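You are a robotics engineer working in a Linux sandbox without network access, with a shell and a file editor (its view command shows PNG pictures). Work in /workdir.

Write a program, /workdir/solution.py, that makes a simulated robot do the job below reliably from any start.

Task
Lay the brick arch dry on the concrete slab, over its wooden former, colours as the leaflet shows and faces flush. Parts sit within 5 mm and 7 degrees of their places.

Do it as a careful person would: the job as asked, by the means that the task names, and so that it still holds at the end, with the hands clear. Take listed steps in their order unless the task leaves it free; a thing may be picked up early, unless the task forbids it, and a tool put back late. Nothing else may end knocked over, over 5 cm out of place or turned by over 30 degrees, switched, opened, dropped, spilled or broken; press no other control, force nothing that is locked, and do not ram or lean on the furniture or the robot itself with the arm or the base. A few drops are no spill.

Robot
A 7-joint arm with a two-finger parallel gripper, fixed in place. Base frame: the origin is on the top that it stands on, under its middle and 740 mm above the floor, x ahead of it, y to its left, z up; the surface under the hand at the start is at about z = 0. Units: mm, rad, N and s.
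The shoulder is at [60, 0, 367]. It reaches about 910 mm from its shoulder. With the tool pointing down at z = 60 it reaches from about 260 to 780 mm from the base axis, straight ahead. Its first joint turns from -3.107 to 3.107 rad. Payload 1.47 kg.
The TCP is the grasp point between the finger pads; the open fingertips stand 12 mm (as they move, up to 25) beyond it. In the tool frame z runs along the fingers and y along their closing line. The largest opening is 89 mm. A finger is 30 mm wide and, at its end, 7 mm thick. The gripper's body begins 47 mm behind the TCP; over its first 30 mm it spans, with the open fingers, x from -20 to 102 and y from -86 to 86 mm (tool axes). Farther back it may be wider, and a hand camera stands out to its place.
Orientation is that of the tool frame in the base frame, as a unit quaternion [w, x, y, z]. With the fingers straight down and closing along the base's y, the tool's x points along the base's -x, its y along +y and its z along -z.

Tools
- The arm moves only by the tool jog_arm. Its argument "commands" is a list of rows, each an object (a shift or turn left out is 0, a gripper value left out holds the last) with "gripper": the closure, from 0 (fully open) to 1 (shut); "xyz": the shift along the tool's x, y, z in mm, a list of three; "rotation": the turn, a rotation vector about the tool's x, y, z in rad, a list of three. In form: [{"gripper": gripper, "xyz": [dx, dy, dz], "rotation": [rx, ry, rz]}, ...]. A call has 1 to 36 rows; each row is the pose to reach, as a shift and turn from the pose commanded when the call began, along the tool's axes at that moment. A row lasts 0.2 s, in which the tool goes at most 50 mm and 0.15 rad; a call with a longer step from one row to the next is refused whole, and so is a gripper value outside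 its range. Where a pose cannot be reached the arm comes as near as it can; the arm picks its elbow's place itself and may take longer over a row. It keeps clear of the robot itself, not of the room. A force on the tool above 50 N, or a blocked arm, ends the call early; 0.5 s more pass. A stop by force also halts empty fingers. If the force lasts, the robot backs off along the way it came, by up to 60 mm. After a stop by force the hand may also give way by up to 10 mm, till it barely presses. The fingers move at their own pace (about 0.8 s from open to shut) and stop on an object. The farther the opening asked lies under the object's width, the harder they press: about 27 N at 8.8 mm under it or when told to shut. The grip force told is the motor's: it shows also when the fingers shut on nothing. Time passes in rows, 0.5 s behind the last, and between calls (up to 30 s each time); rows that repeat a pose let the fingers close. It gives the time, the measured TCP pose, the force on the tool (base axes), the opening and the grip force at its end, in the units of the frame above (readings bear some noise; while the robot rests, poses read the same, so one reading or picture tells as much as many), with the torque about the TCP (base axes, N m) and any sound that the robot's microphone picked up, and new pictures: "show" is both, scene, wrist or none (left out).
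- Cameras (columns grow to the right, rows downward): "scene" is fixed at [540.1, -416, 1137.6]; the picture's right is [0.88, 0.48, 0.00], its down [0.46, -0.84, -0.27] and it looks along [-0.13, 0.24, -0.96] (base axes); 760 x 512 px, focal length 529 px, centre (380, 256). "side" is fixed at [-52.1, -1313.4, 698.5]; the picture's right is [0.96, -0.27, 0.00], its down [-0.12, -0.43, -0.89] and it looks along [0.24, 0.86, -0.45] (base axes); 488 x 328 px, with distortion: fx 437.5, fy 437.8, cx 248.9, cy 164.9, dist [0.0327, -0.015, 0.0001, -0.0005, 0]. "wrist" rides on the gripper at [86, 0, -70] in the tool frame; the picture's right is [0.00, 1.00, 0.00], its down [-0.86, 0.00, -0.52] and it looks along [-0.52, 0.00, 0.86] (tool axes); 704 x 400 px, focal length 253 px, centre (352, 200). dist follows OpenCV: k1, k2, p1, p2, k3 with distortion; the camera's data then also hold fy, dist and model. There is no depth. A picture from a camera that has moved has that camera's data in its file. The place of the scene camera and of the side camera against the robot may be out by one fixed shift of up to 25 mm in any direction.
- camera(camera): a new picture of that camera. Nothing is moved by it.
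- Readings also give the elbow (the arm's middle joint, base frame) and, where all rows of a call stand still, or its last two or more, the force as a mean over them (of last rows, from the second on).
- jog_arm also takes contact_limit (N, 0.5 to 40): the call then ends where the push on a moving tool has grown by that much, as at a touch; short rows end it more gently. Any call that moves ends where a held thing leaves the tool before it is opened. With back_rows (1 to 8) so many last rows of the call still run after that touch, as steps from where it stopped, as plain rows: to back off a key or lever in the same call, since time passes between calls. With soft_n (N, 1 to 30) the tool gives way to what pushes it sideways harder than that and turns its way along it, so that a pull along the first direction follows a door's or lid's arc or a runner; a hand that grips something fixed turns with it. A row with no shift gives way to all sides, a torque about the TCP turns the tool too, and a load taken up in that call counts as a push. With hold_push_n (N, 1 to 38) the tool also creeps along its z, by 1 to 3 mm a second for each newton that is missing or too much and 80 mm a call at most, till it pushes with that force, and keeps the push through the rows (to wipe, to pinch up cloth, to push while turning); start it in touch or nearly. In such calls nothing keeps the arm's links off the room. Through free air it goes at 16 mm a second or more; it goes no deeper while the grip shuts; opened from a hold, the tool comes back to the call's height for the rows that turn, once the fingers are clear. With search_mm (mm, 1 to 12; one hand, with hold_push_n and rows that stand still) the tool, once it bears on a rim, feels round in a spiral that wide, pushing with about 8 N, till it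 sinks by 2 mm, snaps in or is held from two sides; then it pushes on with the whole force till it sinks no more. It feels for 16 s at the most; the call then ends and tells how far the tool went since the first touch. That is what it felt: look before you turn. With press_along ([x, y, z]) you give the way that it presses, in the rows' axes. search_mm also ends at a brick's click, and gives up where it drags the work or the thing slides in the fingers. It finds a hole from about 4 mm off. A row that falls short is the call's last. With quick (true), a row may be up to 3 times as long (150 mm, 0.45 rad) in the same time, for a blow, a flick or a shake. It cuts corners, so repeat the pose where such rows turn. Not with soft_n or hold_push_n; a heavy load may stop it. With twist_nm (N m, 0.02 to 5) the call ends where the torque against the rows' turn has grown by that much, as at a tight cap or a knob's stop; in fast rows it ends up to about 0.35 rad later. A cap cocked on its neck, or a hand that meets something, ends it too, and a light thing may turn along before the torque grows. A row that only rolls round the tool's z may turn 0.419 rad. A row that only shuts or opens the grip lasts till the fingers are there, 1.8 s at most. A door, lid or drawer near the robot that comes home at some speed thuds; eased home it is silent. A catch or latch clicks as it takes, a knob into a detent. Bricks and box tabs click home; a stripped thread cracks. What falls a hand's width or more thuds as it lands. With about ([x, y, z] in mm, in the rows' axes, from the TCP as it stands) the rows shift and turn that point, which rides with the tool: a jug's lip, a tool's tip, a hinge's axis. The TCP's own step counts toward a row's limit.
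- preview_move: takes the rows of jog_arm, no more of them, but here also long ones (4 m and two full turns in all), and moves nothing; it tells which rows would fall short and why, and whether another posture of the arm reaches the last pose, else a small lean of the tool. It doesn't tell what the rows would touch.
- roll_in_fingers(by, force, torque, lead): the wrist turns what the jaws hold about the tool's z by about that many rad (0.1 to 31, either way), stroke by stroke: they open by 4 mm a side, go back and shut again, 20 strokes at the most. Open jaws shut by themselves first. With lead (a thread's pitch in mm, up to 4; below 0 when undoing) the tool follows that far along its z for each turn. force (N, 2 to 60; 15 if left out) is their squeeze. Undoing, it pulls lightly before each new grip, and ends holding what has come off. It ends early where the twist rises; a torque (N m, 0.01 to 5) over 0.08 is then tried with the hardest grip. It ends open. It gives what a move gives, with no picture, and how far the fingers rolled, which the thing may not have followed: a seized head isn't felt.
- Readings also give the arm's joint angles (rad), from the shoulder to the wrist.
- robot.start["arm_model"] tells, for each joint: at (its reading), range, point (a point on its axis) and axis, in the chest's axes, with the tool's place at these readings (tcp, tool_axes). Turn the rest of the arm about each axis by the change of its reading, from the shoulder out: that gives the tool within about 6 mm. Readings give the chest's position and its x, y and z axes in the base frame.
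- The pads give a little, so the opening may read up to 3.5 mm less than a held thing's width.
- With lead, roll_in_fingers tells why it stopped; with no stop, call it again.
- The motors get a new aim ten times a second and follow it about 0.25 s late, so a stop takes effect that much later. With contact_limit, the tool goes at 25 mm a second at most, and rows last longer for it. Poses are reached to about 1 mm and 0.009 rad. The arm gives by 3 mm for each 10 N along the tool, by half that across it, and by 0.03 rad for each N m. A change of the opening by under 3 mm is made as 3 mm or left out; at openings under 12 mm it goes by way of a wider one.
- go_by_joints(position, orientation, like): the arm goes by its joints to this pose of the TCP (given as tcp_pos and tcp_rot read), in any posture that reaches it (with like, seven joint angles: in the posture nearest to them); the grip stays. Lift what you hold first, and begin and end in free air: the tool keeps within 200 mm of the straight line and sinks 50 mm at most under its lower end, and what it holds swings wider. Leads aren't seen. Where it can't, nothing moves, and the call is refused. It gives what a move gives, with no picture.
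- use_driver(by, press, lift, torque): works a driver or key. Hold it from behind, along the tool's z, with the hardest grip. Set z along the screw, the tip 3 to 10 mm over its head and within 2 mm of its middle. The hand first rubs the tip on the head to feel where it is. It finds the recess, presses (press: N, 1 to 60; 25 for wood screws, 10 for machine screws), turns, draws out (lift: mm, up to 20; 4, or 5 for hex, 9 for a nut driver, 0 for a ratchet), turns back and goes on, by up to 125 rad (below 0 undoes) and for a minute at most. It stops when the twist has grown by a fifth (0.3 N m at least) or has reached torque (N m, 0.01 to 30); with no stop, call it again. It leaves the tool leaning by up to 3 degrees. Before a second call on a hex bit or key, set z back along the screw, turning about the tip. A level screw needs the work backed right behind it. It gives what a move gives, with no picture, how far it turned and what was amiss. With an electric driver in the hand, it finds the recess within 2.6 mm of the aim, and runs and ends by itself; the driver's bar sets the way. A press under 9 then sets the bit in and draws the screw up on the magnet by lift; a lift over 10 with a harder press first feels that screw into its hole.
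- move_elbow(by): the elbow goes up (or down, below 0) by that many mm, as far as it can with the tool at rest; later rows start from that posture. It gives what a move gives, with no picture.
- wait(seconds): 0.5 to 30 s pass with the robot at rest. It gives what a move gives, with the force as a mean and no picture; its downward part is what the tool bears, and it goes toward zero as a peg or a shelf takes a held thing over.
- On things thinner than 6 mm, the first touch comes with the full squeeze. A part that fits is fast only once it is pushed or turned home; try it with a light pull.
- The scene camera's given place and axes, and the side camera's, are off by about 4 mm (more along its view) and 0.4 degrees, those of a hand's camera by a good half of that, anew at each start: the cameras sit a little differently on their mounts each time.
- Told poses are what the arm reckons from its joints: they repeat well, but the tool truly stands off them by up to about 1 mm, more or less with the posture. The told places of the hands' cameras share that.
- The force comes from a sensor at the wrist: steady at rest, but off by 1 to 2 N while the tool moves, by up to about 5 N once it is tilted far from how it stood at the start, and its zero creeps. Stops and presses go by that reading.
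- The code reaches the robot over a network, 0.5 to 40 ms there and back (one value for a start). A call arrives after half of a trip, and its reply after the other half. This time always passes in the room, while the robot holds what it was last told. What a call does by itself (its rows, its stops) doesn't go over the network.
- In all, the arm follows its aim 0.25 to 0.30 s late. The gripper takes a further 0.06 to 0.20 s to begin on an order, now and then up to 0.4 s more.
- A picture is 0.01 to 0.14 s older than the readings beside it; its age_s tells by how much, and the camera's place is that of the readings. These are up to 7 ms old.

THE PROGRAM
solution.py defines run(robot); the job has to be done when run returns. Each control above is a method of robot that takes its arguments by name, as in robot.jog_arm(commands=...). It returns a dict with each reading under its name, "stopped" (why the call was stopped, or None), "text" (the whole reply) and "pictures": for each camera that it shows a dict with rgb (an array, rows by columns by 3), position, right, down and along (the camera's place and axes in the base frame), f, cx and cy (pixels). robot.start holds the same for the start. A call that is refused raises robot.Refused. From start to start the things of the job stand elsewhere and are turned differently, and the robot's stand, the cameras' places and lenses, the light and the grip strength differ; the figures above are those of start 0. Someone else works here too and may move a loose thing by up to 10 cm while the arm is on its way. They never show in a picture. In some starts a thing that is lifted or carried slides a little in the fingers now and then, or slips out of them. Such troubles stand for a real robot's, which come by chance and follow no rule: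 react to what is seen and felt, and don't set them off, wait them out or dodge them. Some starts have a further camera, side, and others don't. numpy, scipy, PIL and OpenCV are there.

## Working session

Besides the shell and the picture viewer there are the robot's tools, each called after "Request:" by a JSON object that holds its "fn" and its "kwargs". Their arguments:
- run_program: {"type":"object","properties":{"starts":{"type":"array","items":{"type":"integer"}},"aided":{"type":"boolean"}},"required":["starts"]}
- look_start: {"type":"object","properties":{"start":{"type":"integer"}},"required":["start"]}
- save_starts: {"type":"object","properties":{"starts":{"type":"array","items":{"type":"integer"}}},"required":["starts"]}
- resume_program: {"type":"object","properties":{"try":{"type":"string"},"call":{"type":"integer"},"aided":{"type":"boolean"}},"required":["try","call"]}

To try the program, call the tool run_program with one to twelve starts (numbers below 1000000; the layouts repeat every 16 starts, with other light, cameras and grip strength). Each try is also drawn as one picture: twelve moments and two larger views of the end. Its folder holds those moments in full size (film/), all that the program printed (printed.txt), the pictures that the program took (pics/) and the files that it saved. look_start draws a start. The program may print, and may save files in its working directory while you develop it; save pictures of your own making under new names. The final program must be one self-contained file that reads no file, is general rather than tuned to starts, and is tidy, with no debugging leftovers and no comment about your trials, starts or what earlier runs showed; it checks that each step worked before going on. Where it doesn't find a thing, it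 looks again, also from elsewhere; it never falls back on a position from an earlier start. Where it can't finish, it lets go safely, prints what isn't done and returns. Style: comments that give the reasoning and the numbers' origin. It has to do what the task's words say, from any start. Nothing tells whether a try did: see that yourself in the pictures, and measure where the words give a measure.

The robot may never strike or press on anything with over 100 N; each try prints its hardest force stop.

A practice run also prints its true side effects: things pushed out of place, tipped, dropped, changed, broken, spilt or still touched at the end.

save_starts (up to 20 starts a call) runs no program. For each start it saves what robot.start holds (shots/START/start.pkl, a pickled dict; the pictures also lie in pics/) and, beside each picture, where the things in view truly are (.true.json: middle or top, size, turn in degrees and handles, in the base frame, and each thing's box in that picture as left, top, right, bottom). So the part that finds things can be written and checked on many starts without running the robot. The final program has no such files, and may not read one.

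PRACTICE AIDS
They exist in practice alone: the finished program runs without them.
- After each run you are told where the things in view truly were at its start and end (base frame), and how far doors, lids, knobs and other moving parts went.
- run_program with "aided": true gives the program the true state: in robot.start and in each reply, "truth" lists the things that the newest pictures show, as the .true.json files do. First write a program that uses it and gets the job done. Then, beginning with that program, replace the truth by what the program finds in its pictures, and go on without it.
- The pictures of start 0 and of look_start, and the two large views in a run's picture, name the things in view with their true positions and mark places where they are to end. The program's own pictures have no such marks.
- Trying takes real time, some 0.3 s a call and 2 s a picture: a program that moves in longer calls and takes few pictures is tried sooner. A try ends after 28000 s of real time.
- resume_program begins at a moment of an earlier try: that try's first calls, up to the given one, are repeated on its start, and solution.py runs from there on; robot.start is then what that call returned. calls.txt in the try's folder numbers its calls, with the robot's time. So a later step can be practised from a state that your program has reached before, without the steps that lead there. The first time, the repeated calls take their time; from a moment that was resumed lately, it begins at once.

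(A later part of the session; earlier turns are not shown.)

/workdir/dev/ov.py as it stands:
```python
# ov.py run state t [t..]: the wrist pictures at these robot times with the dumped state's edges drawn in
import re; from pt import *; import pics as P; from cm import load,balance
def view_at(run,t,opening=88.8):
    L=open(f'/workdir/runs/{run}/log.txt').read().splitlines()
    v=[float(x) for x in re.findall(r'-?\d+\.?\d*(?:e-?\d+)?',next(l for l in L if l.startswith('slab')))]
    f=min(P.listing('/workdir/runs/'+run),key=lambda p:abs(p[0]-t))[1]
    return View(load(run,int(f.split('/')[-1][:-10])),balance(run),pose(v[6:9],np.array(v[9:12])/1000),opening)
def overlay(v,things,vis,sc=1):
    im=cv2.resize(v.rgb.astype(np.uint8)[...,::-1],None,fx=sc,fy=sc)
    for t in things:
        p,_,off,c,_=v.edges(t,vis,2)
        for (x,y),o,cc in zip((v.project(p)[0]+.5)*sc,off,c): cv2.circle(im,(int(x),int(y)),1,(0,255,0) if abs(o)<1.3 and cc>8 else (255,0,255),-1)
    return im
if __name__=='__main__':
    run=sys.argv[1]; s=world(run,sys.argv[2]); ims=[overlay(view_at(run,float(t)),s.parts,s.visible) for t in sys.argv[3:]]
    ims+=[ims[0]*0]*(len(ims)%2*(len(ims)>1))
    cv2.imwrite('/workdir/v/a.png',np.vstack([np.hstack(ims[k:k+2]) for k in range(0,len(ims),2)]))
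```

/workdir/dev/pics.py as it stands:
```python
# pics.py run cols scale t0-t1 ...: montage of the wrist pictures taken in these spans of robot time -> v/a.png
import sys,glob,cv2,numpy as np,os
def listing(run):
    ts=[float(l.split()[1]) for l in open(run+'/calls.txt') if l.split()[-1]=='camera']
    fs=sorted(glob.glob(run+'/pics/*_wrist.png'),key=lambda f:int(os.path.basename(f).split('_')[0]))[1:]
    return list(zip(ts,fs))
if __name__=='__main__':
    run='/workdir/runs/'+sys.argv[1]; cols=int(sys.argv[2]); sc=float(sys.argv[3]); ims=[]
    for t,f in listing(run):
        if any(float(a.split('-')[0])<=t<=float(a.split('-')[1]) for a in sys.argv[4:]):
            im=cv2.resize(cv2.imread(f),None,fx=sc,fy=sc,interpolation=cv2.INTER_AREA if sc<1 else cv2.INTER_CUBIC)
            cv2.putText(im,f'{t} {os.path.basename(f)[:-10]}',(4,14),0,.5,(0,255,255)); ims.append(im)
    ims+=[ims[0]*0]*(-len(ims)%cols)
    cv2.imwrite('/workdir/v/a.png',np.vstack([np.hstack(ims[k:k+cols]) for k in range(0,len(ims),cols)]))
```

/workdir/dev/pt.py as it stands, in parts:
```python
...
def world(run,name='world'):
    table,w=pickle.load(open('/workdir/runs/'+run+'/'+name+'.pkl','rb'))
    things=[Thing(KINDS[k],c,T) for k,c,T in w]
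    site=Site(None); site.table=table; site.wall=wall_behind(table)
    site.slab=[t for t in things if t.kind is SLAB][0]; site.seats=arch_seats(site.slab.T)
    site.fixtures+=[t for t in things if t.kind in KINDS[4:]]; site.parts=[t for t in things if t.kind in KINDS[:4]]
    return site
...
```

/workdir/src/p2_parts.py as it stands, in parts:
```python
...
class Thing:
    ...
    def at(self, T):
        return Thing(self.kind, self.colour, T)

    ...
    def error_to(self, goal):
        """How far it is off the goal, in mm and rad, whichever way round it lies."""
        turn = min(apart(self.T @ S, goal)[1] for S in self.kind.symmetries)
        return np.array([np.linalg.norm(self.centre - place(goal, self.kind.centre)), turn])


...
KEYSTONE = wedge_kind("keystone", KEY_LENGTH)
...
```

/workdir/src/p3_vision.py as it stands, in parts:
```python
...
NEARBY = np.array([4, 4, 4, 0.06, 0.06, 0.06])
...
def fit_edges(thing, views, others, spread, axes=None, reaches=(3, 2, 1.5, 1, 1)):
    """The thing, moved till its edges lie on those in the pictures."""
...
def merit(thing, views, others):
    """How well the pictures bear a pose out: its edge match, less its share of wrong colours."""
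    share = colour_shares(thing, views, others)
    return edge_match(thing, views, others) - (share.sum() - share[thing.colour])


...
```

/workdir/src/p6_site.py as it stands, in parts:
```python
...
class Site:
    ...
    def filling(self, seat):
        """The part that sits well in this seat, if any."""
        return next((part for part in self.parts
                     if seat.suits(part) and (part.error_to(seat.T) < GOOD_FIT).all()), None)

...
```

Request:
{"fn": "run_program", "kwargs": {"starts": [200,201,202,205,206,207,208,209,210,211,214,217]}}

```text
start 200: the program ran to its end; ended at 810 s after 572 calls; force stops 0; side effects: none; picture: runs/015_start200/film.png
truly, at the start (base frame, mm): wooden former middle [216.0, -206.0, 87.0], turned -92.0 degrees; red straight brick middle [471.0, 183.0, 15.0], turned 99.0 degrees; red straight brick middle [453.0, 332.0, 15.0], turned 78.0 degrees; beige straight brick middle [420.0, 34.0, 15.0], turned 173.0 degrees; beige straight brick middle [506.0, 685.0, 15.0], turned 96.0 degrees; red straight brick middle [452.0, -105.0, 15.0], turned 129.0 degrees; red straight brick middle [210.0, 472.0, 15.0], turned 21.0 degrees; beige wedge brick middle [206.0, 33.0, 20.0], turned 84.0 degrees; beige wedge brick middle [349.0, 489.0, 20.0], turned 54.0 degrees; red wedge brick middle [322.0, -122.0, 20.0], turned 102.0 degrees; red wedge brick middle [373.0, 608.0, 20.0], turned 92.0 degrees; beige wedge brick middle [392.0, 114.0, 33.0], turned 21.0 degrees; beige wedge brick middle [454.0, 502.0, 33.0], turned -123.0 degrees; red wedge brick middle [154.0, 265.0, 33.0], turned 78.0 degrees; red wedge brick middle [412.0, 726.0, 33.0], turned -172.0 degrees; grey keystone middle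 [213.0, 615.0, 42.0], turned 98.0 degrees
truly, at the end (base frame, mm): wooden former middle [305.0, 210.0, 109.0], turned 90.0 degrees; red straight brick middle [305.0, 331.0, 97.0], turned 90.0 degrees; red straight brick middle [304.0, 88.0, 37.0], turned 90.0 degrees; beige straight brick middle [305.0, 332.0, 67.0], turned -90.0 degrees; beige straight brick middle [305.0, 88.0, 67.0], turned -90.0 degrees; red straight brick middle [305.0, 332.0, 37.0], turned -90.0 degrees; red straight brick middle [305.0, 89.0, 97.0], turned 90.0 degrees; beige wedge brick middle [305.0, 93.0, 132.0], turned 90.0 degrees; beige wedge brick middle [305.0, 328.0, 132.0], turned 90.0 degrees; red wedge brick middle [305.0, 313.0, 170.0], turned -90.0 degrees; red wedge brick middle [305.0, 108.0, 170.0], turned -90.0 degrees; beige wedge brick middle [306.0, 287.0, 202.0], turned -90.0 degrees; beige wedge brick middle [305.0, 134.0, 202.0], turned 90.0 degrees; red wedge brick middle [305.0, 250.0, 223.0], turned -90.0 degrees; red wedge brick middle [305.0, 169.0, 222.0], turned -90.0 degrees; grey keystone middle [305.0, 209.0, 239.0], turned 90.0 degrees
The arch is laid.

start 201: the program ran to its end; ended at 759 s after 544 calls; force stops 0; side effects: none; picture: runs/015_start201/film.png
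truly, at the start (base frame, mm): wooden former middle [110.0, -314.0, 87.0], turned 90.0 degrees; red straight brick middle [437.0, 66.0, 15.0], turned -85.0 degrees; red straight brick middle [441.0, 183.0, 15.0], turned -20.0 degrees; beige straight brick middle [442.0, -33.0, 15.0], turned -21.0 degrees; beige straight brick middle [382.0, 435.0, 15.0], turned 54.0 degrees; red straight brick middle [425.0, -164.0, 15.0], turned 128.0 degrees; red straight brick middle [475.0, 426.0, 15.0], turned 3.0 degrees; beige wedge brick middle [340.0, -138.0, 20.0], turned 89.0 degrees; beige wedge brick middle [392.0, 319.0, 20.0], turned 60.0 degrees; red wedge brick middle [210.0, -308.0, 20.0], turned 94.0 degrees; red wedge brick middle [368.0, 541.0, 20.0], turned 97.0 degrees; beige wedge brick middle [517.0, -163.0, 33.0], turned -77.0 degrees; beige wedge brick middle [449.0, 628.0, 33.0], turned -73.0 degrees; red wedge brick middle [229.0, 553.0, 33.0], turned -130.0 degrees; red wedge brick middle [189.0, 353.0, 33.0], turned -36.0 degrees; grey keystone middle [246.0, 458.0, 42.0], turned 151.0 degrees
truly, at the end (base frame, mm): wooden former middle [305.0, 110.0, 109.0], turned -90.0 degrees; red straight brick middle [305.0, 233.0, 97.0], turned 90.0 degrees; red straight brick middle [305.0, -10.0, 37.0], turned -90.0 degrees; beige straight brick middle [305.0, -10.0, 67.0], turned -90.0 degrees; beige straight brick middle [306.0, 232.0, 67.0], turned 90.0 degrees; red straight brick middle [305.0, -11.0, 97.0], turned -90.0 degrees; red straight brick middle [305.0, 232.0, 37.0], turned 90.0 degrees; beige wedge brick middle [305.0, 228.0, 132.0], turned -90.0 degrees; beige wedge brick middle [305.0, -7.0, 132.0], turned -90.0 degrees; red wedge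 brick middle [305.0, 213.0, 170.0], turned -90.0 degrees; red wedge brick middle [306.0, 70.0, 223.0], turned 90.0 degrees; beige wedge brick middle [305.0, 187.0, 202.0], turned -90.0 degrees; beige wedge brick middle [306.0, 34.0, 202.0], turned 90.0 degrees; red wedge brick middle [305.0, 152.0, 223.0], turned 90.0 degrees; red wedge brick middle [305.0, 8.0, 170.0], turned -90.0 degrees; grey keystone middle [305.0, 110.0, 239.0], turned -90.0 degrees
The arch is laid.

start 202: the program ran to its end; ended at 784 s after 552 calls; force stops 0; side effects: none; picture: runs/015_start202/film.png
truly, at the start (base frame, mm): wooden former middle [84.0, -223.0, 87.0], turned 38.0 degrees; red straight brick middle [395.0, -181.0, 15.0], turned 108.0 degrees; red straight brick middle [357.0, 86.0, 15.0], turned 131.0 degrees; beige straight brick middle [541.0, -123.0, 15.0], turned 127.0 degrees; beige straight brick middle [350.0, -328.0, 15.0], turned 174.0 degrees; red straight brick middle [199.0, -397.0, 15.0], turned 168.0 degrees; red straight brick middle [668.0, -35.0, 15.0], turned -16.0 degrees; beige wedge brick middle [219.0, -279.0, 20.0], turned 32.0 degrees; beige wedge brick middle [489.0, 197.0, 20.0], turned 61.0 degrees; red wedge brick middle [113.0, -351.0, 20.0], turned 65.0 degrees; red wedge brick middle [722.0, 147.0, 20.0], turned 30.0 degrees; beige wedge brick middle [156.0, -505.0, 33.0], turned 162.0 degrees; beige wedge brick middle [794.0, 96.0, 33.0], turned -171.0 degrees; red wedge brick middle [554.0, 99.0, 33.0], turned -158.0 degrees; red wedge brick middle [567.0, 288.0, 33.0], turned 68.0 degrees; grey keystone middle [710.0, 257.0, 42.0], turned -53.0 degrees
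truly, at the end (base frame, mm): wooden former middle [364.0, -68.0, 109.0], turned 45.0 degrees; red straight brick middle [278.0, -153.0, 97.0], turned 45.0 degrees; red straight brick middle [451.0, 18.0, 37.0], turned 45.0 degrees; beige straight brick middle [451.0, 18.0, 67.0], turned -135.0 degrees; beige straight brick middle [279.0, -154.0, 67.0], turned -135.0 degrees; red straight brick middle [451.0, 19.0, 97.0], turned 45.0 degrees; red straight brick middle [278.0, -154.0, 37.0], turned 45.0 degrees; beige wedge brick middle [448.0, 15.0, 132.0], turned -135.0 degrees; beige wedge brick middle [281.0, -151.0, 132.0], turned -135.0 degrees; red wedge brick middle [437.0, 5.0, 170.0], turned -135.0 degrees; red wedge brick middle [335.0, -97.0, 222.0], turned -135.0 degrees; beige wedge brick middle [420.0, -14.0, 202.0], turned 45.0 degrees; beige wedge brick middle [311.0, -122.0, 202.0], turned 45.0 degrees; red wedge brick middle [292.0, -141.0, 170.0], turned -135.0 degrees; red wedge brick middle [394.0, -39.0, 222.0], turned -135.0 degrees; grey keystone middle [363.0, -68.0, 239.0], turned -135.0 degrees
The arch is laid.

start 205: the program ran to its end; ended at 713 s after 509 calls; force stops 0; side effects: none; picture: runs/015_start205/film.png
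truly, at the start (base frame, mm): wooden former middle [390.0, -156.0, 87.0], turned -139.0 degrees; red straight brick middle [514.0, -156.0, 15.0], turned 127.0 degrees; red straight brick middle [412.0, 162.0, 15.0], turned 94.0 degrees; beige straight brick middle [448.0, -244.0, 15.0], turned 176.0 degrees; beige straight brick middle [613.0, -31.0, 15.0], turned 88.0 degrees; red straight brick middle [101.0, -417.0, 15.0], turned 127.0 degrees; red straight brick middle [762.0, 407.0, 15.0], turned -73.0 degrees; beige wedge brick middle [210.0, -113.0, 20.0], turned 69.0 degrees; beige wedge brick middle [641.0, 95.0, 20.0], turned 66.0 degrees; red wedge brick middle [146.0, -263.0, 20.0], turned 61.0 degrees; red wedge brick middle [705.0, 331.0, 20.0], turned 43.0 degrees; beige wedge brick middle [307.0, -340.0, 33.0], turned 79.0 degrees; beige wedge brick middle [503.0, 210.0, 33.0], turned 89.0 degrees; red wedge brick middle [533.0, 310.0, 33.0], turned 118.0 degrees; red wedge brick middle [670.0, 212.0, 33.0], turned -80.0 degrees; grey keystone middle [775.0, 199.0, 42.0], turned -136.0 degrees
truly, at the end (base frame, mm): wooden former middle [435.0, 4.0, 109.0], turned -135.0 degrees; red straight brick middle [520.0, 90.0, 37.0], turned -135.0 degrees; red straight brick middle [348.0, -83.0, 97.0], turned -135.0 degrees; beige straight brick middle [348.0, -83.0, 67.0], turned -135.0 degrees; beige straight brick middle [520.0, 88.0, 67.0], turned 44.0 degrees; red straight brick middle [348.0, -82.0, 37.0], turned 45.0 degrees; red straight brick middle [520.0, 89.0, 97.0], turned 45.0 degrees; beige wedge brick middle [518.0, 87.0, 132.0], turned -135.0 degrees; beige wedge brick middle [351.0, -79.0, 132.0], turned -136.0 degrees; red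 wedge brick middle [362.0, -68.0, 170.0], turned 45.0 degrees; red wedge brick middle [508.0, 76.0, 170.0], turned 45.0 degrees; beige wedge brick middle [381.0, -50.0, 202.0], turned -135.0 degrees; beige wedge brick middle [488.0, 58.0, 202.0], turned -135.0 degrees; red wedge brick middle [406.0, -26.0, 222.0], turned 45.0 degrees; red wedge brick middle [464.0, 32.0, 223.0], turned 45.0 degrees; grey keystone middle [435.0, 4.0, 239.0], turned -135.0 degrees
The arch is laid.

start 206: the program ran to its end; ended at 745 s after 515 calls; force stops 0; side effects: none; picture: runs/015_start206/film.png
truly, at the start (base frame, mm): wooden former middle [411.0, -91.0, 87.0], turned -89.0 degrees; red straight brick middle [491.0, 260.0, 15.0], turned 152.0 degrees; red straight brick middle [164.0, 251.0, 15.0], turned 170.0 degrees; beige straight brick middle [401.0, 96.0, 15.0], turned 98.0 degrees; beige straight brick middle [490.0, 140.0, 15.0], turned -63.0 degrees; red straight brick middle [463.0, -287.0, 15.0], turned 62.0 degrees; red straight brick middle [474.0, 370.0, 15.0], turned -19.0 degrees; beige wedge brick middle [263.0, -17.0, 20.0], turned 59.0 degrees; beige wedge brick middle [383.0, 433.0, 20.0], turned 73.0 degrees; red wedge brick middle [234.0, -209.0, 20.0], turned 58.0 degrees; red wedge brick middle [406.0, 618.0, 20.0], turned 89.0 degrees; beige wedge brick middle [500.0, -113.0, 33.0], turned 111.0 degrees; beige wedge brick middle [476.0, 502.0, 33.0], turned 30.0 degrees; red wedge brick middle [138.0, 344.0, 33.0], turned 21.0 degrees; red wedge brick middle [276.0, 496.0, 33.0], turned 102.0 degrees; grey keystone middle [168.0, 713.0, 42.0], turned 143.0 degrees
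truly, at the end (base frame, mm): wooden former middle [305.0, 210.0, 109.0], turned 90.0 degrees; red straight brick middle [305.0, 332.0, 37.0], turned -90.0 degrees; red straight brick middle [305.0, 88.0, 97.0], turned -90.0 degrees; beige straight brick middle [305.0, 89.0, 67.0], turned -90.0 degrees; beige straight brick middle [305.0, 332.0, 67.0], turned 90.0 degrees; red straight brick middle [305.0, 331.0, 97.0], turned 90.0 degrees; red straight brick middle [305.0, 89.0, 37.0], turned -90.0 degrees; beige wedge brick middle [305.0, 134.0, 202.0], turned 90.0 degrees; beige wedge brick middle [305.0, 327.0, 132.0], turned 89.0 degrees; red wedge brick middle [305.0, 313.0, 170.0], turned -90.0 degrees; red wedge brick middle [305.0, 108.0, 171.0], turned -90.0 degrees; beige wedge brick middle [305.0, 93.0, 132.0], turned -90.0 degrees; beige wedge brick middle [305.0, 287.0, 202.0], turned 90.0 degrees; red wedge brick middle [305.0, 169.0, 222.0], turned -90.0 degrees; red wedge brick middle [305.0, 251.0, 222.0], turned -90.0 degrees; grey keystone middle [306.0, 209.0, 239.0], turned -90.0 degrees
The arch is laid.

start 207: the program ran to its end; ended at 883 s after 596 calls; force stops 0; side effects: none; picture: runs/015_start207/film.png
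truly, at the start (base frame, mm): wooden former middle [150.0, -479.0, 87.0], turned 26.0 degrees; red straight brick middle [405.0, -174.0, 15.0], turned -78.0 degrees; red straight brick middle [528.0, -161.0, 15.0], turned -82.0 degrees; beige straight brick middle [310.0, -303.0, 15.0], turned -56.0 degrees; beige straight brick middle [611.0, -32.0, 15.0], turned -2.0 degrees; red straight brick middle [273.0, -391.0, 15.0], turned 28.0 degrees; red straight brick middle [664.0, 58.0, 15.0], turned -47.0 degrees; beige wedge brick middle [136.0, -236.0, 20.0], turned 74.0 degrees; beige wedge brick middle [571.0, 128.0, 20.0], turned 27.0 degrees; red wedge brick middle [118.0, -369.0, 20.0], turned 45.0 degrees; red wedge brick middle [714.0, 170.0, 20.0], turned 73.0 degrees; beige wedge brick middle [-57.0, -287.0, 33.0], turned -75.0 degrees; beige wedge brick middle [716.0, -14.0, 33.0], turned -41.0 degrees; red wedge brick middle [474.0, 233.0, 33.0], turned -98.0 degrees; red wedge brick middle [804.0, 145.0, 33.0], turned 47.0 degrees; grey keystone middle [616.0, 270.0, 42.0], turned 10.0 degrees
truly, at the end (base frame, mm): wooden former middle [365.0, -67.0, 109.0], turned 45.0 degrees; red straight brick middle [450.0, 18.0, 97.0], turned 45.0 degrees; red straight brick middle [451.0, 18.0, 37.0], turned 45.0 degrees; beige straight brick middle [279.0, -154.0, 67.0], turned 45.0 degrees; beige straight brick middle [450.0, 18.0, 67.0], turned 45.0 degrees; red straight brick middle [279.0, -153.0, 37.0], turned -135.0 degrees; red straight brick middle [279.0, -154.0, 97.0], turned -135.0 degrees; beige wedge brick middle [282.0, -151.0, 132.0], turned 45.0 degrees; beige wedge brick middle [448.0, 16.0, 132.0], turned 45.0 degrees; red wedge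 brick middle [438.0, 5.0, 170.0], turned -135.0 degrees; red wedge brick middle [336.0, -97.0, 222.0], turned -135.0 degrees; beige wedge brick middle [311.0, -122.0, 202.0], turned -135.0 degrees; beige wedge brick middle [420.0, -14.0, 202.0], turned 45.0 degrees; red wedge brick middle [292.0, -140.0, 170.0], turned -135.0 degrees; red wedge brick middle [394.0, -39.0, 223.0], turned 45.0 degrees; grey keystone middle [365.0, -68.0, 239.0], turned -135.0 degrees
The arch is laid.

start 208: the program ran to its end; ended at 694 s after 477 calls; force stops 0; side effects: none; picture: runs/015_start208/film.png
truly, at the start (base frame, mm): wooden former middle [22.0, -223.0, 87.0], turned 28.0 degrees; red straight brick middle [421.0, -181.0, 15.0], turned 173.0 degrees; red straight brick middle [549.0, -134.0, 15.0], turned -86.0 degrees; beige straight brick middle [252.0, -405.0, 15.0], turned -64.0 degrees; beige straight brick middle [625.0, -41.0, 15.0], turned 117.0 degrees; red straight brick middle [145.0, -539.0, 15.0], turned 143.0 degrees; red straight brick middle [689.0, 100.0, 15.0], turned 25.0 degrees; beige wedge brick middle [286.0, -284.0, 20.0], turned 14.0 degrees; beige wedge brick middle [585.0, 115.0, 20.0], turned 42.0 degrees; red wedge brick middle [171.0, -319.0, 20.0], turned 50.0 degrees; red wedge brick middle [644.0, 210.0, 20.0], turned 34.0 degrees; beige wedge brick middle [-45.0, -370.0, 33.0], turned -78.0 degrees; beige wedge brick middle [586.0, 306.0, 33.0], turned 108.0 degrees; red wedge brick middle [339.0, 93.0, 33.0], turned 160.0 degrees; red wedge brick middle [408.0, 173.0, 33.0], turned -48.0 degrees; grey keystone middle [512.0, 153.0, 42.0], turned 148.0 degrees
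truly, at the end (base frame, mm): wooden former middle [365.0, -67.0, 109.0], turned 45.0 degrees; red straight brick middle [278.0, -154.0, 97.0], turned 45.0 degrees; red straight brick middle [451.0, 18.0, 97.0], turned 45.0 degrees; beige straight brick middle [278.0, -154.0, 67.0], turned -135.0 degrees; beige straight brick middle [450.0, 19.0, 67.0], turned -135.0 degrees; red straight brick middle [278.0, -154.0, 37.0], turned 45.0 degrees; red straight brick middle [451.0, 18.0, 37.0], turned -135.0 degrees; beige wedge brick middle [283.0, -150.0, 132.0], turned 45.0 degrees; beige wedge brick middle [448.0, 15.0, 132.0], turned 45.0 degrees; red wedge brick middle [293.0, -141.0, 171.0], turned 45.0 degrees; red wedge brick middle [437.0, 6.0, 171.0], turned 45.0 degrees; beige wedge brick middle [419.0, -13.0, 202.0], turned 45.0 degrees; beige wedge brick middle [312.0, -122.0, 202.0], turned 45.0 degrees; red wedge brick middle [392.0, -39.0, 223.0], turned -135.0 degrees; red wedge brick middle [337.0, -97.0, 222.0], turned -135.0 degrees; grey keystone middle [364.0, -69.0, 239.0], turned 45.0 degrees
The arch is laid.

start 209: the program ran to its end; ended at 922 s after 666 calls; force stops 0; side effects: none; picture: runs/015_start209/film.png
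truly, at the start (base frame, mm): wooden former middle [197.0, -271.0, 87.0], turned 84.0 degrees; red straight brick middle [510.0, 138.0, 15.0], turned -74.0 degrees; red straight brick middle [419.0, 160.0, 15.0], turned -62.0 degrees; beige straight brick middle [458.0, 23.0, 15.0], turned 64.0 degrees; beige straight brick middle [477.0, 393.0, 15.0], turned -82.0 degrees; red straight brick middle [462.0, -167.0, 15.0], turned -68.0 degrees; red straight brick middle [438.0, 256.0, 15.0], turned -33.0 degrees; beige wedge brick middle [315.0, -133.0, 20.0], turned 85.0 degrees; beige wedge brick middle [299.0, 403.0, 20.0], turned 73.0 degrees; red wedge brick middle [302.0, -262.0, 20.0], turned 106.0 degrees; red wedge brick middle [297.0, 510.0, 20.0], turned 57.0 degrees; beige wedge brick middle [476.0, -291.0, 33.0], turned -60.0 degrees; beige wedge brick middle [393.0, 477.0, 33.0], turned 148.0 degrees; red wedge brick middle [197.0, 511.0, 33.0], turned 25.0 degrees; red wedge brick middle [177.0, 424.0, 33.0], turned 84.0 degrees; grey keystone middle [170.0, 337.0, 42.0], turned 73.0 degrees
truly, at the end (base frame, mm): wooden former middle [306.0, 109.0, 109.0], turned 90.0 degrees; red straight brick middle [305.0, 232.0, 97.0], turned 90.0 degrees; red straight brick middle [307.0, -11.0, 97.0], turned -90.0 degrees; beige straight brick middle [306.0, -11.0, 67.0], turned 90.0 degrees; beige straight brick middle [305.0, 231.0, 67.0], turned -90.0 degrees; red straight brick middle [306.0, 232.0, 37.0], turned -90.0 degrees; red straight brick middle [305.0, -12.0, 37.0], turned -90.0 degrees; beige wedge brick middle [306.0, 228.0, 132.0], turned -90.0 degrees; beige wedge brick middle [306.0, -8.0, 132.0], turned -90.0 degrees; red wedge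 brick middle [306.0, 68.0, 223.0], turned -90.0 degrees; red wedge brick middle [306.0, 212.0, 170.0], turned 90.0 degrees; beige wedge brick middle [306.0, 33.0, 202.0], turned 90.0 degrees; beige wedge brick middle [306.0, 186.0, 201.0], turned -90.0 degrees; red wedge brick middle [306.0, 7.0, 170.0], turned 90.0 degrees; red wedge brick middle [306.0, 151.0, 222.0], turned -90.0 degrees; grey keystone middle [306.0, 108.0, 239.0], turned -90.0 degrees
The arch is laid.

start 210: the program ran to its end; ended at 914 s after 663 calls; force stops 0; side effects: none; picture: runs/015_start210/film.png
truly, at the start (base frame, mm): wooden former middle [75.0, -212.0, 87.0], turned -24.0 degrees; red straight brick middle [490.0, 121.0, 15.0], turned -125.0 degrees; red straight brick middle [487.0, 217.0, 15.0], turned -83.0 degrees; beige straight brick middle [491.0, 18.0, 15.0], turned 9.0 degrees; beige straight brick middle [449.0, 325.0, 15.0], turned 105.0 degrees; red straight brick middle [410.0, -100.0, 15.0], turned 153.0 degrees; red straight brick middle [423.0, 420.0, 15.0], turned 108.0 degrees; beige wedge brick middle [220.0, -115.0, 20.0], turned 79.0 degrees; beige wedge brick middle [272.0, 406.0, 20.0], turned 110.0 degrees; red wedge brick middle [320.0, -173.0, 20.0], turned 76.0 degrees; red wedge brick middle [269.0, 534.0, 20.0], turned 58.0 degrees; beige wedge brick middle [402.0, -215.0, 33.0], turned 90.0 degrees; beige wedge brick middle [392.0, 228.0, 33.0], turned -23.0 degrees; red wedge brick middle [177.0, 350.0, 33.0], turned -165.0 degrees; red wedge brick middle [268.0, 714.0, 33.0], turned -152.0 degrees; grey keystone middle [440.0, 601.0, 42.0], turned 54.0 degrees
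truly, at the end (base frame, mm): wooden former middle [305.0, 160.0, 109.0], turned -90.0 degrees; red straight brick middle [305.0, 281.0, 37.0], turned 90.0 degrees; red straight brick middle [305.0, 38.0, 97.0], turned -90.0 degrees; beige straight brick middle [305.0, 38.0, 67.0], turned -90.0 degrees; beige straight brick middle [306.0, 281.0, 67.0], turned 90.0 degrees; red straight brick middle [305.0, 281.0, 97.0], turned -90.0 degrees; red straight brick middle [305.0, 38.0, 37.0], turned 90.0 degrees; beige wedge brick middle [306.0, 83.0, 201.0], turned 90.0 degrees; beige wedge brick middle [305.0, 277.0, 132.0], turned 89.0 degrees; red wedge brick middle [305.0, 263.0, 171.0], turned -90.0 degrees; red wedge brick middle [306.0, 57.0, 170.0], turned -90.0 degrees; beige wedge brick middle [306.0, 40.0, 132.0], turned 90.0 degrees; beige wedge brick middle [305.0, 236.0, 202.0], turned -90.0 degrees; red wedge brick middle [305.0, 201.0, 223.0], turned -90.0 degrees; red wedge brick middle [305.0, 118.0, 222.0], turned 90.0 degrees; grey keystone middle [305.0, 158.0, 239.0], turned -90.0 degrees
The arch is laid.

start 211: the program ran to its end; ended at 1017 s after 691 calls; force stops 0; side effects: none; picture: runs/015_start211/film.png
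truly, at the start (base frame, mm): wooden former middle [163.0, -195.0, 87.0], turned 40.0 degrees; red straight brick middle [445.0, -152.0, 15.0], turned -48.0 degrees; red straight brick middle [509.0, -49.0, 15.0], turned -141.0 degrees; beige straight brick middle [433.0, -270.0, 15.0], turned 156.0 degrees; beige straight brick middle [650.0, 54.0, 15.0], turned 151.0 degrees; red straight brick middle [298.0, -279.0, 15.0], turned -135.0 degrees; red straight brick middle [615.0, -103.0, 15.0], turned 47.0 degrees; beige wedge brick middle [258.0, -204.0, 20.0], turned 43.0 degrees; beige wedge brick middle [564.0, 215.0, 20.0], turned 78.0 degrees; red wedge brick middle [201.0, -329.0, 20.0], turned 30.0 degrees; red wedge brick middle [674.0, 260.0, 20.0], turned 37.0 degrees; beige wedge brick middle [280.0, -409.0, 33.0], turned -19.0 degrees; beige wedge brick middle [797.0, 203.0, 33.0], turned 48.0 degrees; red wedge brick middle [330.0, 119.0, 33.0], turned -55.0 degrees; red wedge brick middle [384.0, 195.0, 33.0], turned 142.0 degrees; grey keystone middle [793.0, 87.0, 42.0], turned -114.0 degrees
truly, at the end (base frame, mm): wooden former middle [435.0, 4.0, 109.0], turned -135.0 degrees; red straight brick middle [521.0, 89.0, 37.0], turned 45.0 degrees; red straight brick middle [349.0, -83.0, 97.0], turned 45.0 degrees; beige straight brick middle [520.0, 89.0, 67.0], turned -135.0 degrees; beige straight brick middle [349.0, -82.0, 67.0], turned 45.0 degrees; red straight brick middle [521.0, 89.0, 97.0], turned -135.0 degrees; red straight brick middle [349.0, -84.0, 37.0], turned 45.0 degrees; beige wedge brick middle [518.0, 87.0, 132.0], turned -135.0 degrees; beige wedge brick middle [352.0, -80.0, 132.0], turned -135.0 degrees; red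 wedge brick middle [507.0, 76.0, 170.0], turned -135.0 degrees; red wedge brick middle [363.0, -70.0, 171.0], turned -135.0 degrees; beige wedge brick middle [489.0, 58.0, 202.0], turned 45.0 degrees; beige wedge brick middle [381.0, -51.0, 202.0], turned -135.0 degrees; red wedge brick middle [462.0, 31.0, 223.0], turned 45.0 degrees; red wedge brick middle [406.0, -26.0, 222.0], turned 45.0 degrees; grey keystone middle [434.0, 1.0, 239.0], turned 45.0 degrees
The arch is laid.

start 214: the program ran to its end; ended at 645 s after 462 calls; force stops 0; side effects: none; picture: runs/015_start214/film.png
truly, at the start (base frame, mm): wooden former middle [151.0, -215.0, 87.0], turned 73.0 degrees; red straight brick middle [450.0, 85.0, 15.0], turned -147.0 degrees; red straight brick middle [416.0, 173.0, 15.0], turned -12.0 degrees; beige straight brick middle [421.0, -10.0, 15.0], turned -169.0 degrees; beige straight brick middle [487.0, 276.0, 15.0], turned 98.0 degrees; red straight brick middle [424.0, -169.0, 15.0], turned 104.0 degrees; red straight brick middle [327.0, 589.0, 15.0], turned -74.0 degrees; beige wedge brick middle [285.0, -134.0, 20.0], turned 84.0 degrees; beige wedge brick middle [300.0, 378.0, 20.0], turned 53.0 degrees; red wedge brick middle [316.0, -242.0, 20.0], turned 71.0 degrees; red wedge brick middle [299.0, 487.0, 20.0], turned 97.0 degrees; beige wedge brick middle [463.0, -291.0, 33.0], turned 132.0 degrees; beige wedge brick middle [449.0, 382.0, 33.0], turned -76.0 degrees; red wedge brick middle [458.0, 523.0, 33.0], turned 5.0 degrees; red wedge brick middle [211.0, 484.0, 33.0], turned -69.0 degrees; grey keystone middle [172.0, 632.0, 42.0], turned -32.0 degrees
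truly, at the end (base frame, mm): wooden former middle [305.0, 110.0, 109.0], turned 90.0 degrees; red straight brick middle [305.0, -11.0, 37.0], turned 90.0 degrees; red straight brick middle [306.0, 232.0, 97.0], turned 90.0 degrees; beige straight brick middle [306.0, 232.0, 67.0], turned -90.0 degrees; beige straight brick middle [305.0, -11.0, 67.0], turned 90.0 degrees; red straight brick middle [305.0, 232.0, 37.0], turned 90.0 degrees; red straight brick middle [306.0, -11.0, 97.0], turned 90.0 degrees; beige wedge brick middle [305.0, -7.0, 132.0], turned 90.0 degrees; beige wedge brick middle [305.0, 228.0, 132.0], turned 90.0 degrees; red wedge brick middle [306.0, 213.0, 170.0], turned -90.0 degrees; red wedge brick middle [306.0, 68.0, 222.0], turned -90.0 degrees; beige wedge brick middle [305.0, 33.0, 202.0], turned -90.0 degrees; beige wedge brick middle [304.0, 186.0, 201.0], turned 90.0 degrees; red wedge brick middle [305.0, 151.0, 222.0], turned 90.0 degrees; red wedge brick middle [305.0, 7.0, 171.0], turned -90.0 degrees; grey keystone middle [305.0, 111.0, 239.0], turned -90.0 degrees
The arch is laid.

start 217: the program ran to its end; ended at 1133 s after 830 calls; force stops 0; side effects: none; picture: runs/015_start217/film.png
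truly, at the start (base frame, mm): wooden former middle [110.0, -314.0, 87.0], turned 90.0 degrees; red straight brick middle [437.0, 66.0, 15.0], turned -85.0 degrees; red straight brick middle [441.0, 183.0, 15.0], turned -20.0 degrees; beige straight brick middle [442.0, -33.0, 15.0], turned -21.0 degrees; beige straight brick middle [382.0, 435.0, 15.0], turned 54.0 degrees; red straight brick middle [425.0, -164.0, 15.0], turned 128.0 degrees; red straight brick middle [475.0, 426.0, 15.0], turned 3.0 degrees; beige wedge brick middle [340.0, -138.0, 20.0], turned 89.0 degrees; beige wedge brick middle [392.0, 319.0, 20.0], turned 60.0 degrees; red wedge brick middle [210.0, -308.0, 20.0], turned 94.0 degrees; red wedge brick middle [368.0, 541.0, 20.0], turned 97.0 degrees; beige wedge brick middle [517.0, -163.0, 33.0], turned -77.0 degrees; beige wedge brick middle [449.0, 628.0, 33.0], turned -73.0 degrees; red wedge brick middle [229.0, 553.0, 33.0], turned -130.0 degrees; red wedge brick middle [189.0, 353.0, 33.0], turned -36.0 degrees; grey keystone middle [246.0, 458.0, 42.0], turned 151.0 degrees
truly, at the end (base frame, mm): wooden former middle [305.0, 109.0, 109.0], turned 90.0 degrees; red straight brick middle [305.0, 232.0, 37.0], turned -90.0 degrees; red straight brick middle [305.0, -12.0, 37.0], turned -90.0 degrees; beige straight brick middle [306.0, 232.0, 67.0], turned 90.0 degrees; beige straight brick middle [305.0, -11.0, 67.0], turned -90.0 degrees; red straight brick middle [306.0, -12.0, 97.0], turned 90.0 degrees; red straight brick middle [306.0, 233.0, 97.0], turned 90.0 degrees; beige wedge brick middle [306.0, 228.0, 132.0], turned -90.0 degrees; beige wedge brick middle [306.0, -8.0, 132.0], turned -90.0 degrees; red wedge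 brick middle [306.0, 7.0, 170.0], turned 90.0 degrees; red wedge brick middle [306.0, 213.0, 170.0], turned 90.0 degrees; beige wedge brick middle [305.0, 186.0, 201.0], turned -90.0 degrees; beige wedge brick middle [306.0, 33.0, 202.0], turned -90.0 degrees; red wedge brick middle [306.0, 68.0, 222.0], turned 90.0 degrees; red wedge brick middle [306.0, 151.0, 222.0], turned 90.0 degrees; grey keystone middle [306.0, 111.0, 239.0], turned 90.0 degrees
The arch is laid.
```

```bash
cd /workdir; cp solution.py v/solution_015.py; cd dev; python3 summ.py '015*' 40; df -h /workdir | tail -1
```

```text
015_start200 moves 20 real 1017 worst (1.6, 1.3) 0@125:aside 4@320:aside 5@371:MISHAP 5@374:gone 5@374:found16 6@426:slide(3mm,3d,m0.96) 9@536:slid 9@540:slide(3mm,0d,m0.84) 9@542:slid 11@613:slid 11@616:slide(3mm,1d,m0.97) 14@728:aside 15@810:ARCH 13
015_start201 moves 19 real 973 worst (1.7, 1.2) 0@113:slide(6mm,1d,m0.88) 4@252:slide(4mm,1d,m0.93) 5@285:slide(4mm,2d,m0.78) 5@291:slid 5@296:slide(3mm,1d,m0.97) 9@423:DROPPED 9@439:ARCH 9@439:found16 14@654:aside 14@665:DROPPED 14@684:found16 15@758:ARCH 12
015_start202 moves 18 real 980 worst (2.1, 2.7) 0@128:blocked 0@152:aside 0@171:ARCH 14@694:aside 15@784:ARCH 5
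015_start205 moves 18 real 909 worst (2.5, 3.0) 0@118:aside 6@366:aside 15@713:ARCH 3
015_start206 moves 19 real 942 worst (2.1, 1.6) 4@269:aside 6@379:aside 15@745:ARCH 3
015_start207 moves 20 real 1093 worst (3.2, 1.9) 2@176:MISHAP 2@180:gone 2@180:gone 2@180:found15 2@205:found16 2@236:slid 3@275:DROPPED 3@297:ARCH 3@297:found16 4@377:aside 13@703:gone 13@703:found15 13@750:found16 14@788:aside 15@883:ARCH 15
015_start208 moves 17 real 877 worst (2.0, 1.9) 0@110:REFUSED 6@344:MISHAP 6@347:gone 6@347:found16 15@694:ARCH 5
015_start209 moves 21 real 1152 worst (2.8, 2.8) 8@401:blocked 8@406:slide(3mm,0d,m0.93) 8@426:aside 8@438:ARCH 8@459:slide(42mm,4d,m0.94) 9@488:NO 9@489:DROPPED 9@508:found16 9@529:DROPPED 9@547:ARCH 9@547:found16 10@601:slide(1mm,3d,m0.93) 10@618:blocked 10@628:REFUSED 10@652:aside 10@667:ARCH 10@688:slide(2mm,3d,m0.83) 13@794:slid 13@798:slide(2mm,3d,m0.95) 14@844:aside 15@922:ARCH 21
015_start210 moves 20 real 1145 worst (3.6, 2.9) 0@132:blocked 0@155:aside 0@177:ARCH 5@370:MISHAP 5@373:gone 5@373:found16 12@632:aside 12@674:blocked 12@679:slide(1mm,5d,m0.86) 12@686:slide(1mm,3d,m0.8) 12@691:slid 12@695:slide(1mm,3d,m0.71) 12@700:slid 12@708:slid 12@717:slid 12@719:slide(3mm,1d,m0.97) 12@734:aside 12@756:ARCH 15@914:ARCH 19
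015_start211 moves 25 real 1236 worst (2.2, 2.1) 1@135:DROPPED 1@156:ARCH 1@156:found16 3@248:slide(3mm,0d,m0.96) 6@375:aside 11@561:DROPPED 11@588:found16 12@632:DROPPED 12@639:found16 13@691:NO 13@692:DROPPED 13@711:ARCH 13@711:found16 13@736:slide(7mm,1d,m0.96) 14@789:aside 15@843:NO 15@844:DROPPED 15@865:ARCH 15@865:found16 15@917:aside 15@939:DROPPED 15@963:found16 15@1017:ARCH 23
015_start214 moves 16 real 836 worst (1.5, 2.4) 15@645:ARCH 1
015_start217 moves 28 real 1387 worst (1.6, 1.5) 15@635:ARCH 10@669:aside 10@680:ARCH 10@714:aside 10@730:ARCH 10@763:aside 10@777:ARCH 10@810:aside 10@823:ARCH 10@853:aside 10@866:ARCH 10@895:aside 10@910:ARCH 15@1133:ARCH 14
/dev/vda        252G  4.4G   77G   6% /
```

```bash
cd /workdir; grep -v "^    jog" runs/015_start217/log.txt | awk '/^MOVE 15/{f=1} f' | cut -c1-260 | head -24; grep LAID runs/015_start217/log.txt | sed -n 9,16p; cd dev; python3 pics.py 015_start217 2 0.9 618-636
```

```text
MOVE 15 grey keystone [246.01 456.92  46.59] -> [305.14 109.28 242.47] cost 0.0 w 50.0 lean 0 0 real 6495.26
  refit grey keystone [245.81 457.7   46.46] moved [-0.21  0.78 -0.14] 0.97 match 0.81 True
  held [-2.48  0.06  1.12] [ 0.08 -0.21 -0.12] match 0.92
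  slid? [0.93 0.9 ] match 0.94 0.91
  drift [0.   0.03 0.02] [0.   0.01 0.  ] 0.35
  slid? [1.49 1.59] match 0.92 0.88
  drift [0. 0. 0.] [0. 0. 0.] 0.0
  at [ 0.09 -0.76  0.65] 0.2 F [-0.1 -0.1  0.8]
  outcome seated
  refit grey keystone [306.07 107.57 241.54] moved [ 0.17 -1.8  -1.59] 1.58 match 0.94 False
  drift [0.   0.24 0.09] [0.   0.01 0.11] 0.79
  LAID [(15, array([-1.71, -0.93, -0.94]), 1.4)]
  refit grey keystone [305.79 107.11 243.35] moved [-0.28 -0.46  1.81] 1.57 match 0.88 False
  refit red wedge brick [305.35  66.39 224.86] moved [-0.36 -2.32  0.83] 1.46 match 0.91 False
  refit beige wedge brick [306.07  30.4  204.65] moved [0.17 0.63 2.33] 0.96 match 0.94 False
  refit red wedge brick [305.52   3.29 172.9 ] moved [0.3  1.57 2.87] 0.94 match 0.98 False
  refit red wedge brick [305.48 214.35 172.22] moved [-0.18 -2.35  2.46] 1.06 match 0.96 False
  refit beige wedge brick [305.47 -11.74 133.3 ] moved [-0.44 -1.91  1.95] 1.44 match 0.95 False
  refit red straight brick [307.2  -11.46 101.07] moved [ 1.86 -0.42  5.86] 2.53 match 0.88 False
  ARCH [[0.4, 0.2], [0.6, 0.9], [0.9, 0.4], [1.2, 0.8], [0.2, 0.6], [1.0, 1.0], [5.6, 2.3], [0.7, 0.4], [2.2, 1.2], [1.1, 1.0], [1.8, 0.8], [0.2, 1.3], [1.7, 0.3], [1.0, 0.7], [1.5, 0.4], [2.4, 0.7]]
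MOVE 10 grey keystone [305.79 107.11 243.35] -> [ 331.   -283.     46.65] cost 0.0 w 50.0 lean 0 0 real 6553.47
  refit grey keystone [306.41 106.67 242.06] moved [ 0.62 -0.43 -1.29] 1.58 match 0.91 False
  held [-1.61  0.09  0.08] [ 0.15 -1.47  0.27] match 0.92
  slid? [0.13 0.16] match 0.92 0.92
  LAID [(8, array([ 0.26, -0.84, -0.63]), 0.3)]
  LAID [(9, array([ 2.63, -0.5 , -1.49]), 0.4)]
  LAID [(10, array([-2.61, -0.14, -1.45]), 0.4)]
  LAID [(11, array([ 0.14, -0.05, -0.1 ]), 1.3)]
  LAID [(12, array([-1.64, -0.8 , -1.35]), 0.7)]
  LAID [(13, array([ 0.28, -0.93, -0.33]), 0.7)]
  LAID [(14, array([ 0.87, -0.59, -0.63]), 1.5)]
  LAID [(15, array([-1.71, -0.93, -0.94]), 1.4)]
```

View /workdir/v/a.png

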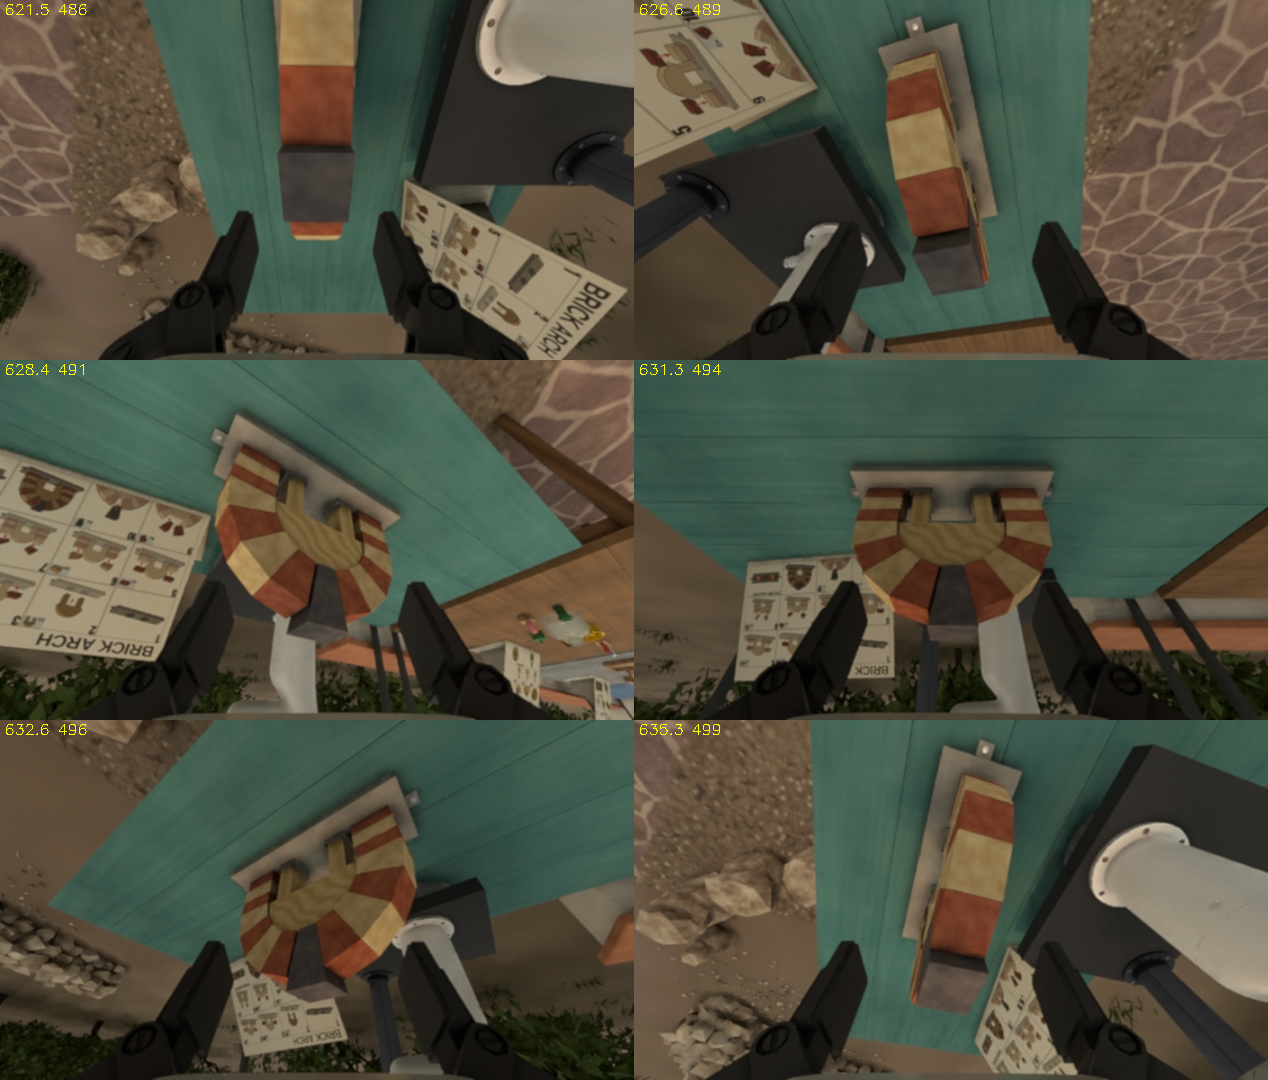

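```bash
cd /workdir/dev; cat t2.py; ls ../runs/015_start217/*.pkl | tr '\n' ' ' | sed 's/..\/runs\/015_start217\///g'; cat > t5.py <<'E'
from ov import *
run='015_start217'
st=sorted(int(f.split('state')[1][:-4]) for f in glob.glob(f'/workdir/runs/{run}/state*.pkl'))
s=world(run,'state%d'%max(t for t in st if t<620))
key=[p for p in s.parts if p.kind is KEYSTONE][0]; key.T=s.seats[15].T
views=[view_at(run,t) for t in (626.6,628.4,631.3,632.6,635.3)]
TIGHT=np.array([.3,.3,.3,.004,.004,.004])
for k,seat in enumerate(s.seats):
    p=s.filling(seat); o=[t for t in s.visible if t is not p]
    res=[]
    for sp in (TIGHT*.3,TIGHT,TIGHT*3,NEARBY):
        f=fit_edges(p,views,o,sp,reaches=(3,2,1.5,1)); res.append((round(merit(f,views,o),2),round(f.error_to(seat.T)[0],1)))
    q=p.at(seat.T)
    print(k,p,round(p.error_to(seat.T)[0],1),round(merit(p,views,s.visible),2),'seat',round(merit(q,views,o),2),res)
E
python3 t5.py
```

```text
from ov import *
solution.log=print
run='013_start12'; s=world(run,'state408'); s.balance=None
p=min(s.parts,key=lambda p:np.linalg.norm(p.centre-[305,-10,97])); print(p,p.centre); s.parts.remove(p)
ts=[t for t,f in P.listing('/workdir/runs/'+run) if 423<t<448.5]; print(ts)
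views=[view_at(run,t) for t in ts[-6:]]; t0=time.time(); s.check_arch(views); print(time.time()-t0,[ (str(p),p.centre.round(1),round(p.settled().error_to(p.T)[1]/DEG)) for p in s.parts if s.on_slab(p)])
state1014.pkl state1052.pkl state1089.pkl state118.pkl state156.pkl state190.pkl state222.pkl state257.pkl state288.pkl state323.pkl state355.pkl state384.pkl state416.pkl state449.pkl state480.pkl state514.pkl state553.pkl state589.pkl state635.pkl state66.pkl state680.pkl state730.pkl state777.pkl state823.pkl state866.pkl state910.pkl state944.pkl state978.pkl world.pkl 0 wooden former 0.4 0.93 seat 0.81 [(0.93, 0.4), (0.94, 0.6), (0.93, 1.1), (0.92, 1.6)]
1 red straight brick 0.6 0.82 seat 0.8 [(0.82, 0.6), (0.82, 0.8), (0.91, 1.7), (0.92, 1.9)]
2 red straight brick 0.9 0.85 seat 0.88 [(0.85, 0.9), (0.84, 1.1), (0.85, 1.7), (0.92, 2.7)]
3 beige straight brick 1.2 0.85 seat 0.86 [(0.85, 1.1), (0.86, 1.2), (0.88, 1.6), (0.88, 1.7)]
4 beige straight brick 0.2 0.83 seat 0.86 [(0.84, 0.2), (0.88, 0.4), (0.88, 1.5), (0.89, 1.8)]
5 red straight brick 1.0 0.86 seat 0.82 [(0.88, 1.0), (0.89, 0.7), (0.9, 1.0), (0.86, 5.7)]
6 red straight brick 0.8 0.62 seat 0.79 [(0.63, 0.8), (0.8, 0.4), (0.9, 1.6), (0.84, 3.2)]
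7 beige wedge brick 0.7 0.85 seat 0.74 [(0.86, 0.7), (0.95, 1.1), (0.96, 1.5), (0.96, 1.5)]
8 beige wedge brick 1.1 0.66 seat 0.74 [(0.69, 1.0), (0.79, 0.5), (0.94, 1.8), (0.95, 2.2)]
9 red wedge brick 3.1 0.56 seat 0.97 [(0.56, 3.0), (0.86, 1.3), (0.97, 0.8), (0.96, 1.0)]
10 red wedge brick 3.0 0.6 seat 0.85 [(0.61, 2.9), (0.91, 1.5), (0.96, 1.3), (0.97, 1.9)]
11 beige wedge brick 0.2 0.93 seat 0.94 [(0.94, 0.2), (0.95, 0.5), (0.95, 0.8), (0.95, 0.8)]
12 beige wedge brick 2.3 0.61 seat 0.86 [(0.65, 2.1), (0.89, 1.2), (0.92, 1.5), (0.91, 1.6)]
13 red wedge brick 1.0 0.86 seat 0.98 [(0.91, 0.9), (0.97, 0.6), (0.97, 0.8), (0.97, 0.9)]
14 red wedge brick 1.2 0.58 seat 0.68 [(0.61, 1.1), (0.84, 0.6), (0.91, 1.3), (0.9, 1.5)]
15 grey keystone 0.0 0.7 seat 0.7 [(0.72, 0.1), (0.87, 1.6), (0.88, 2.3), (0.88, 2.4)]
```

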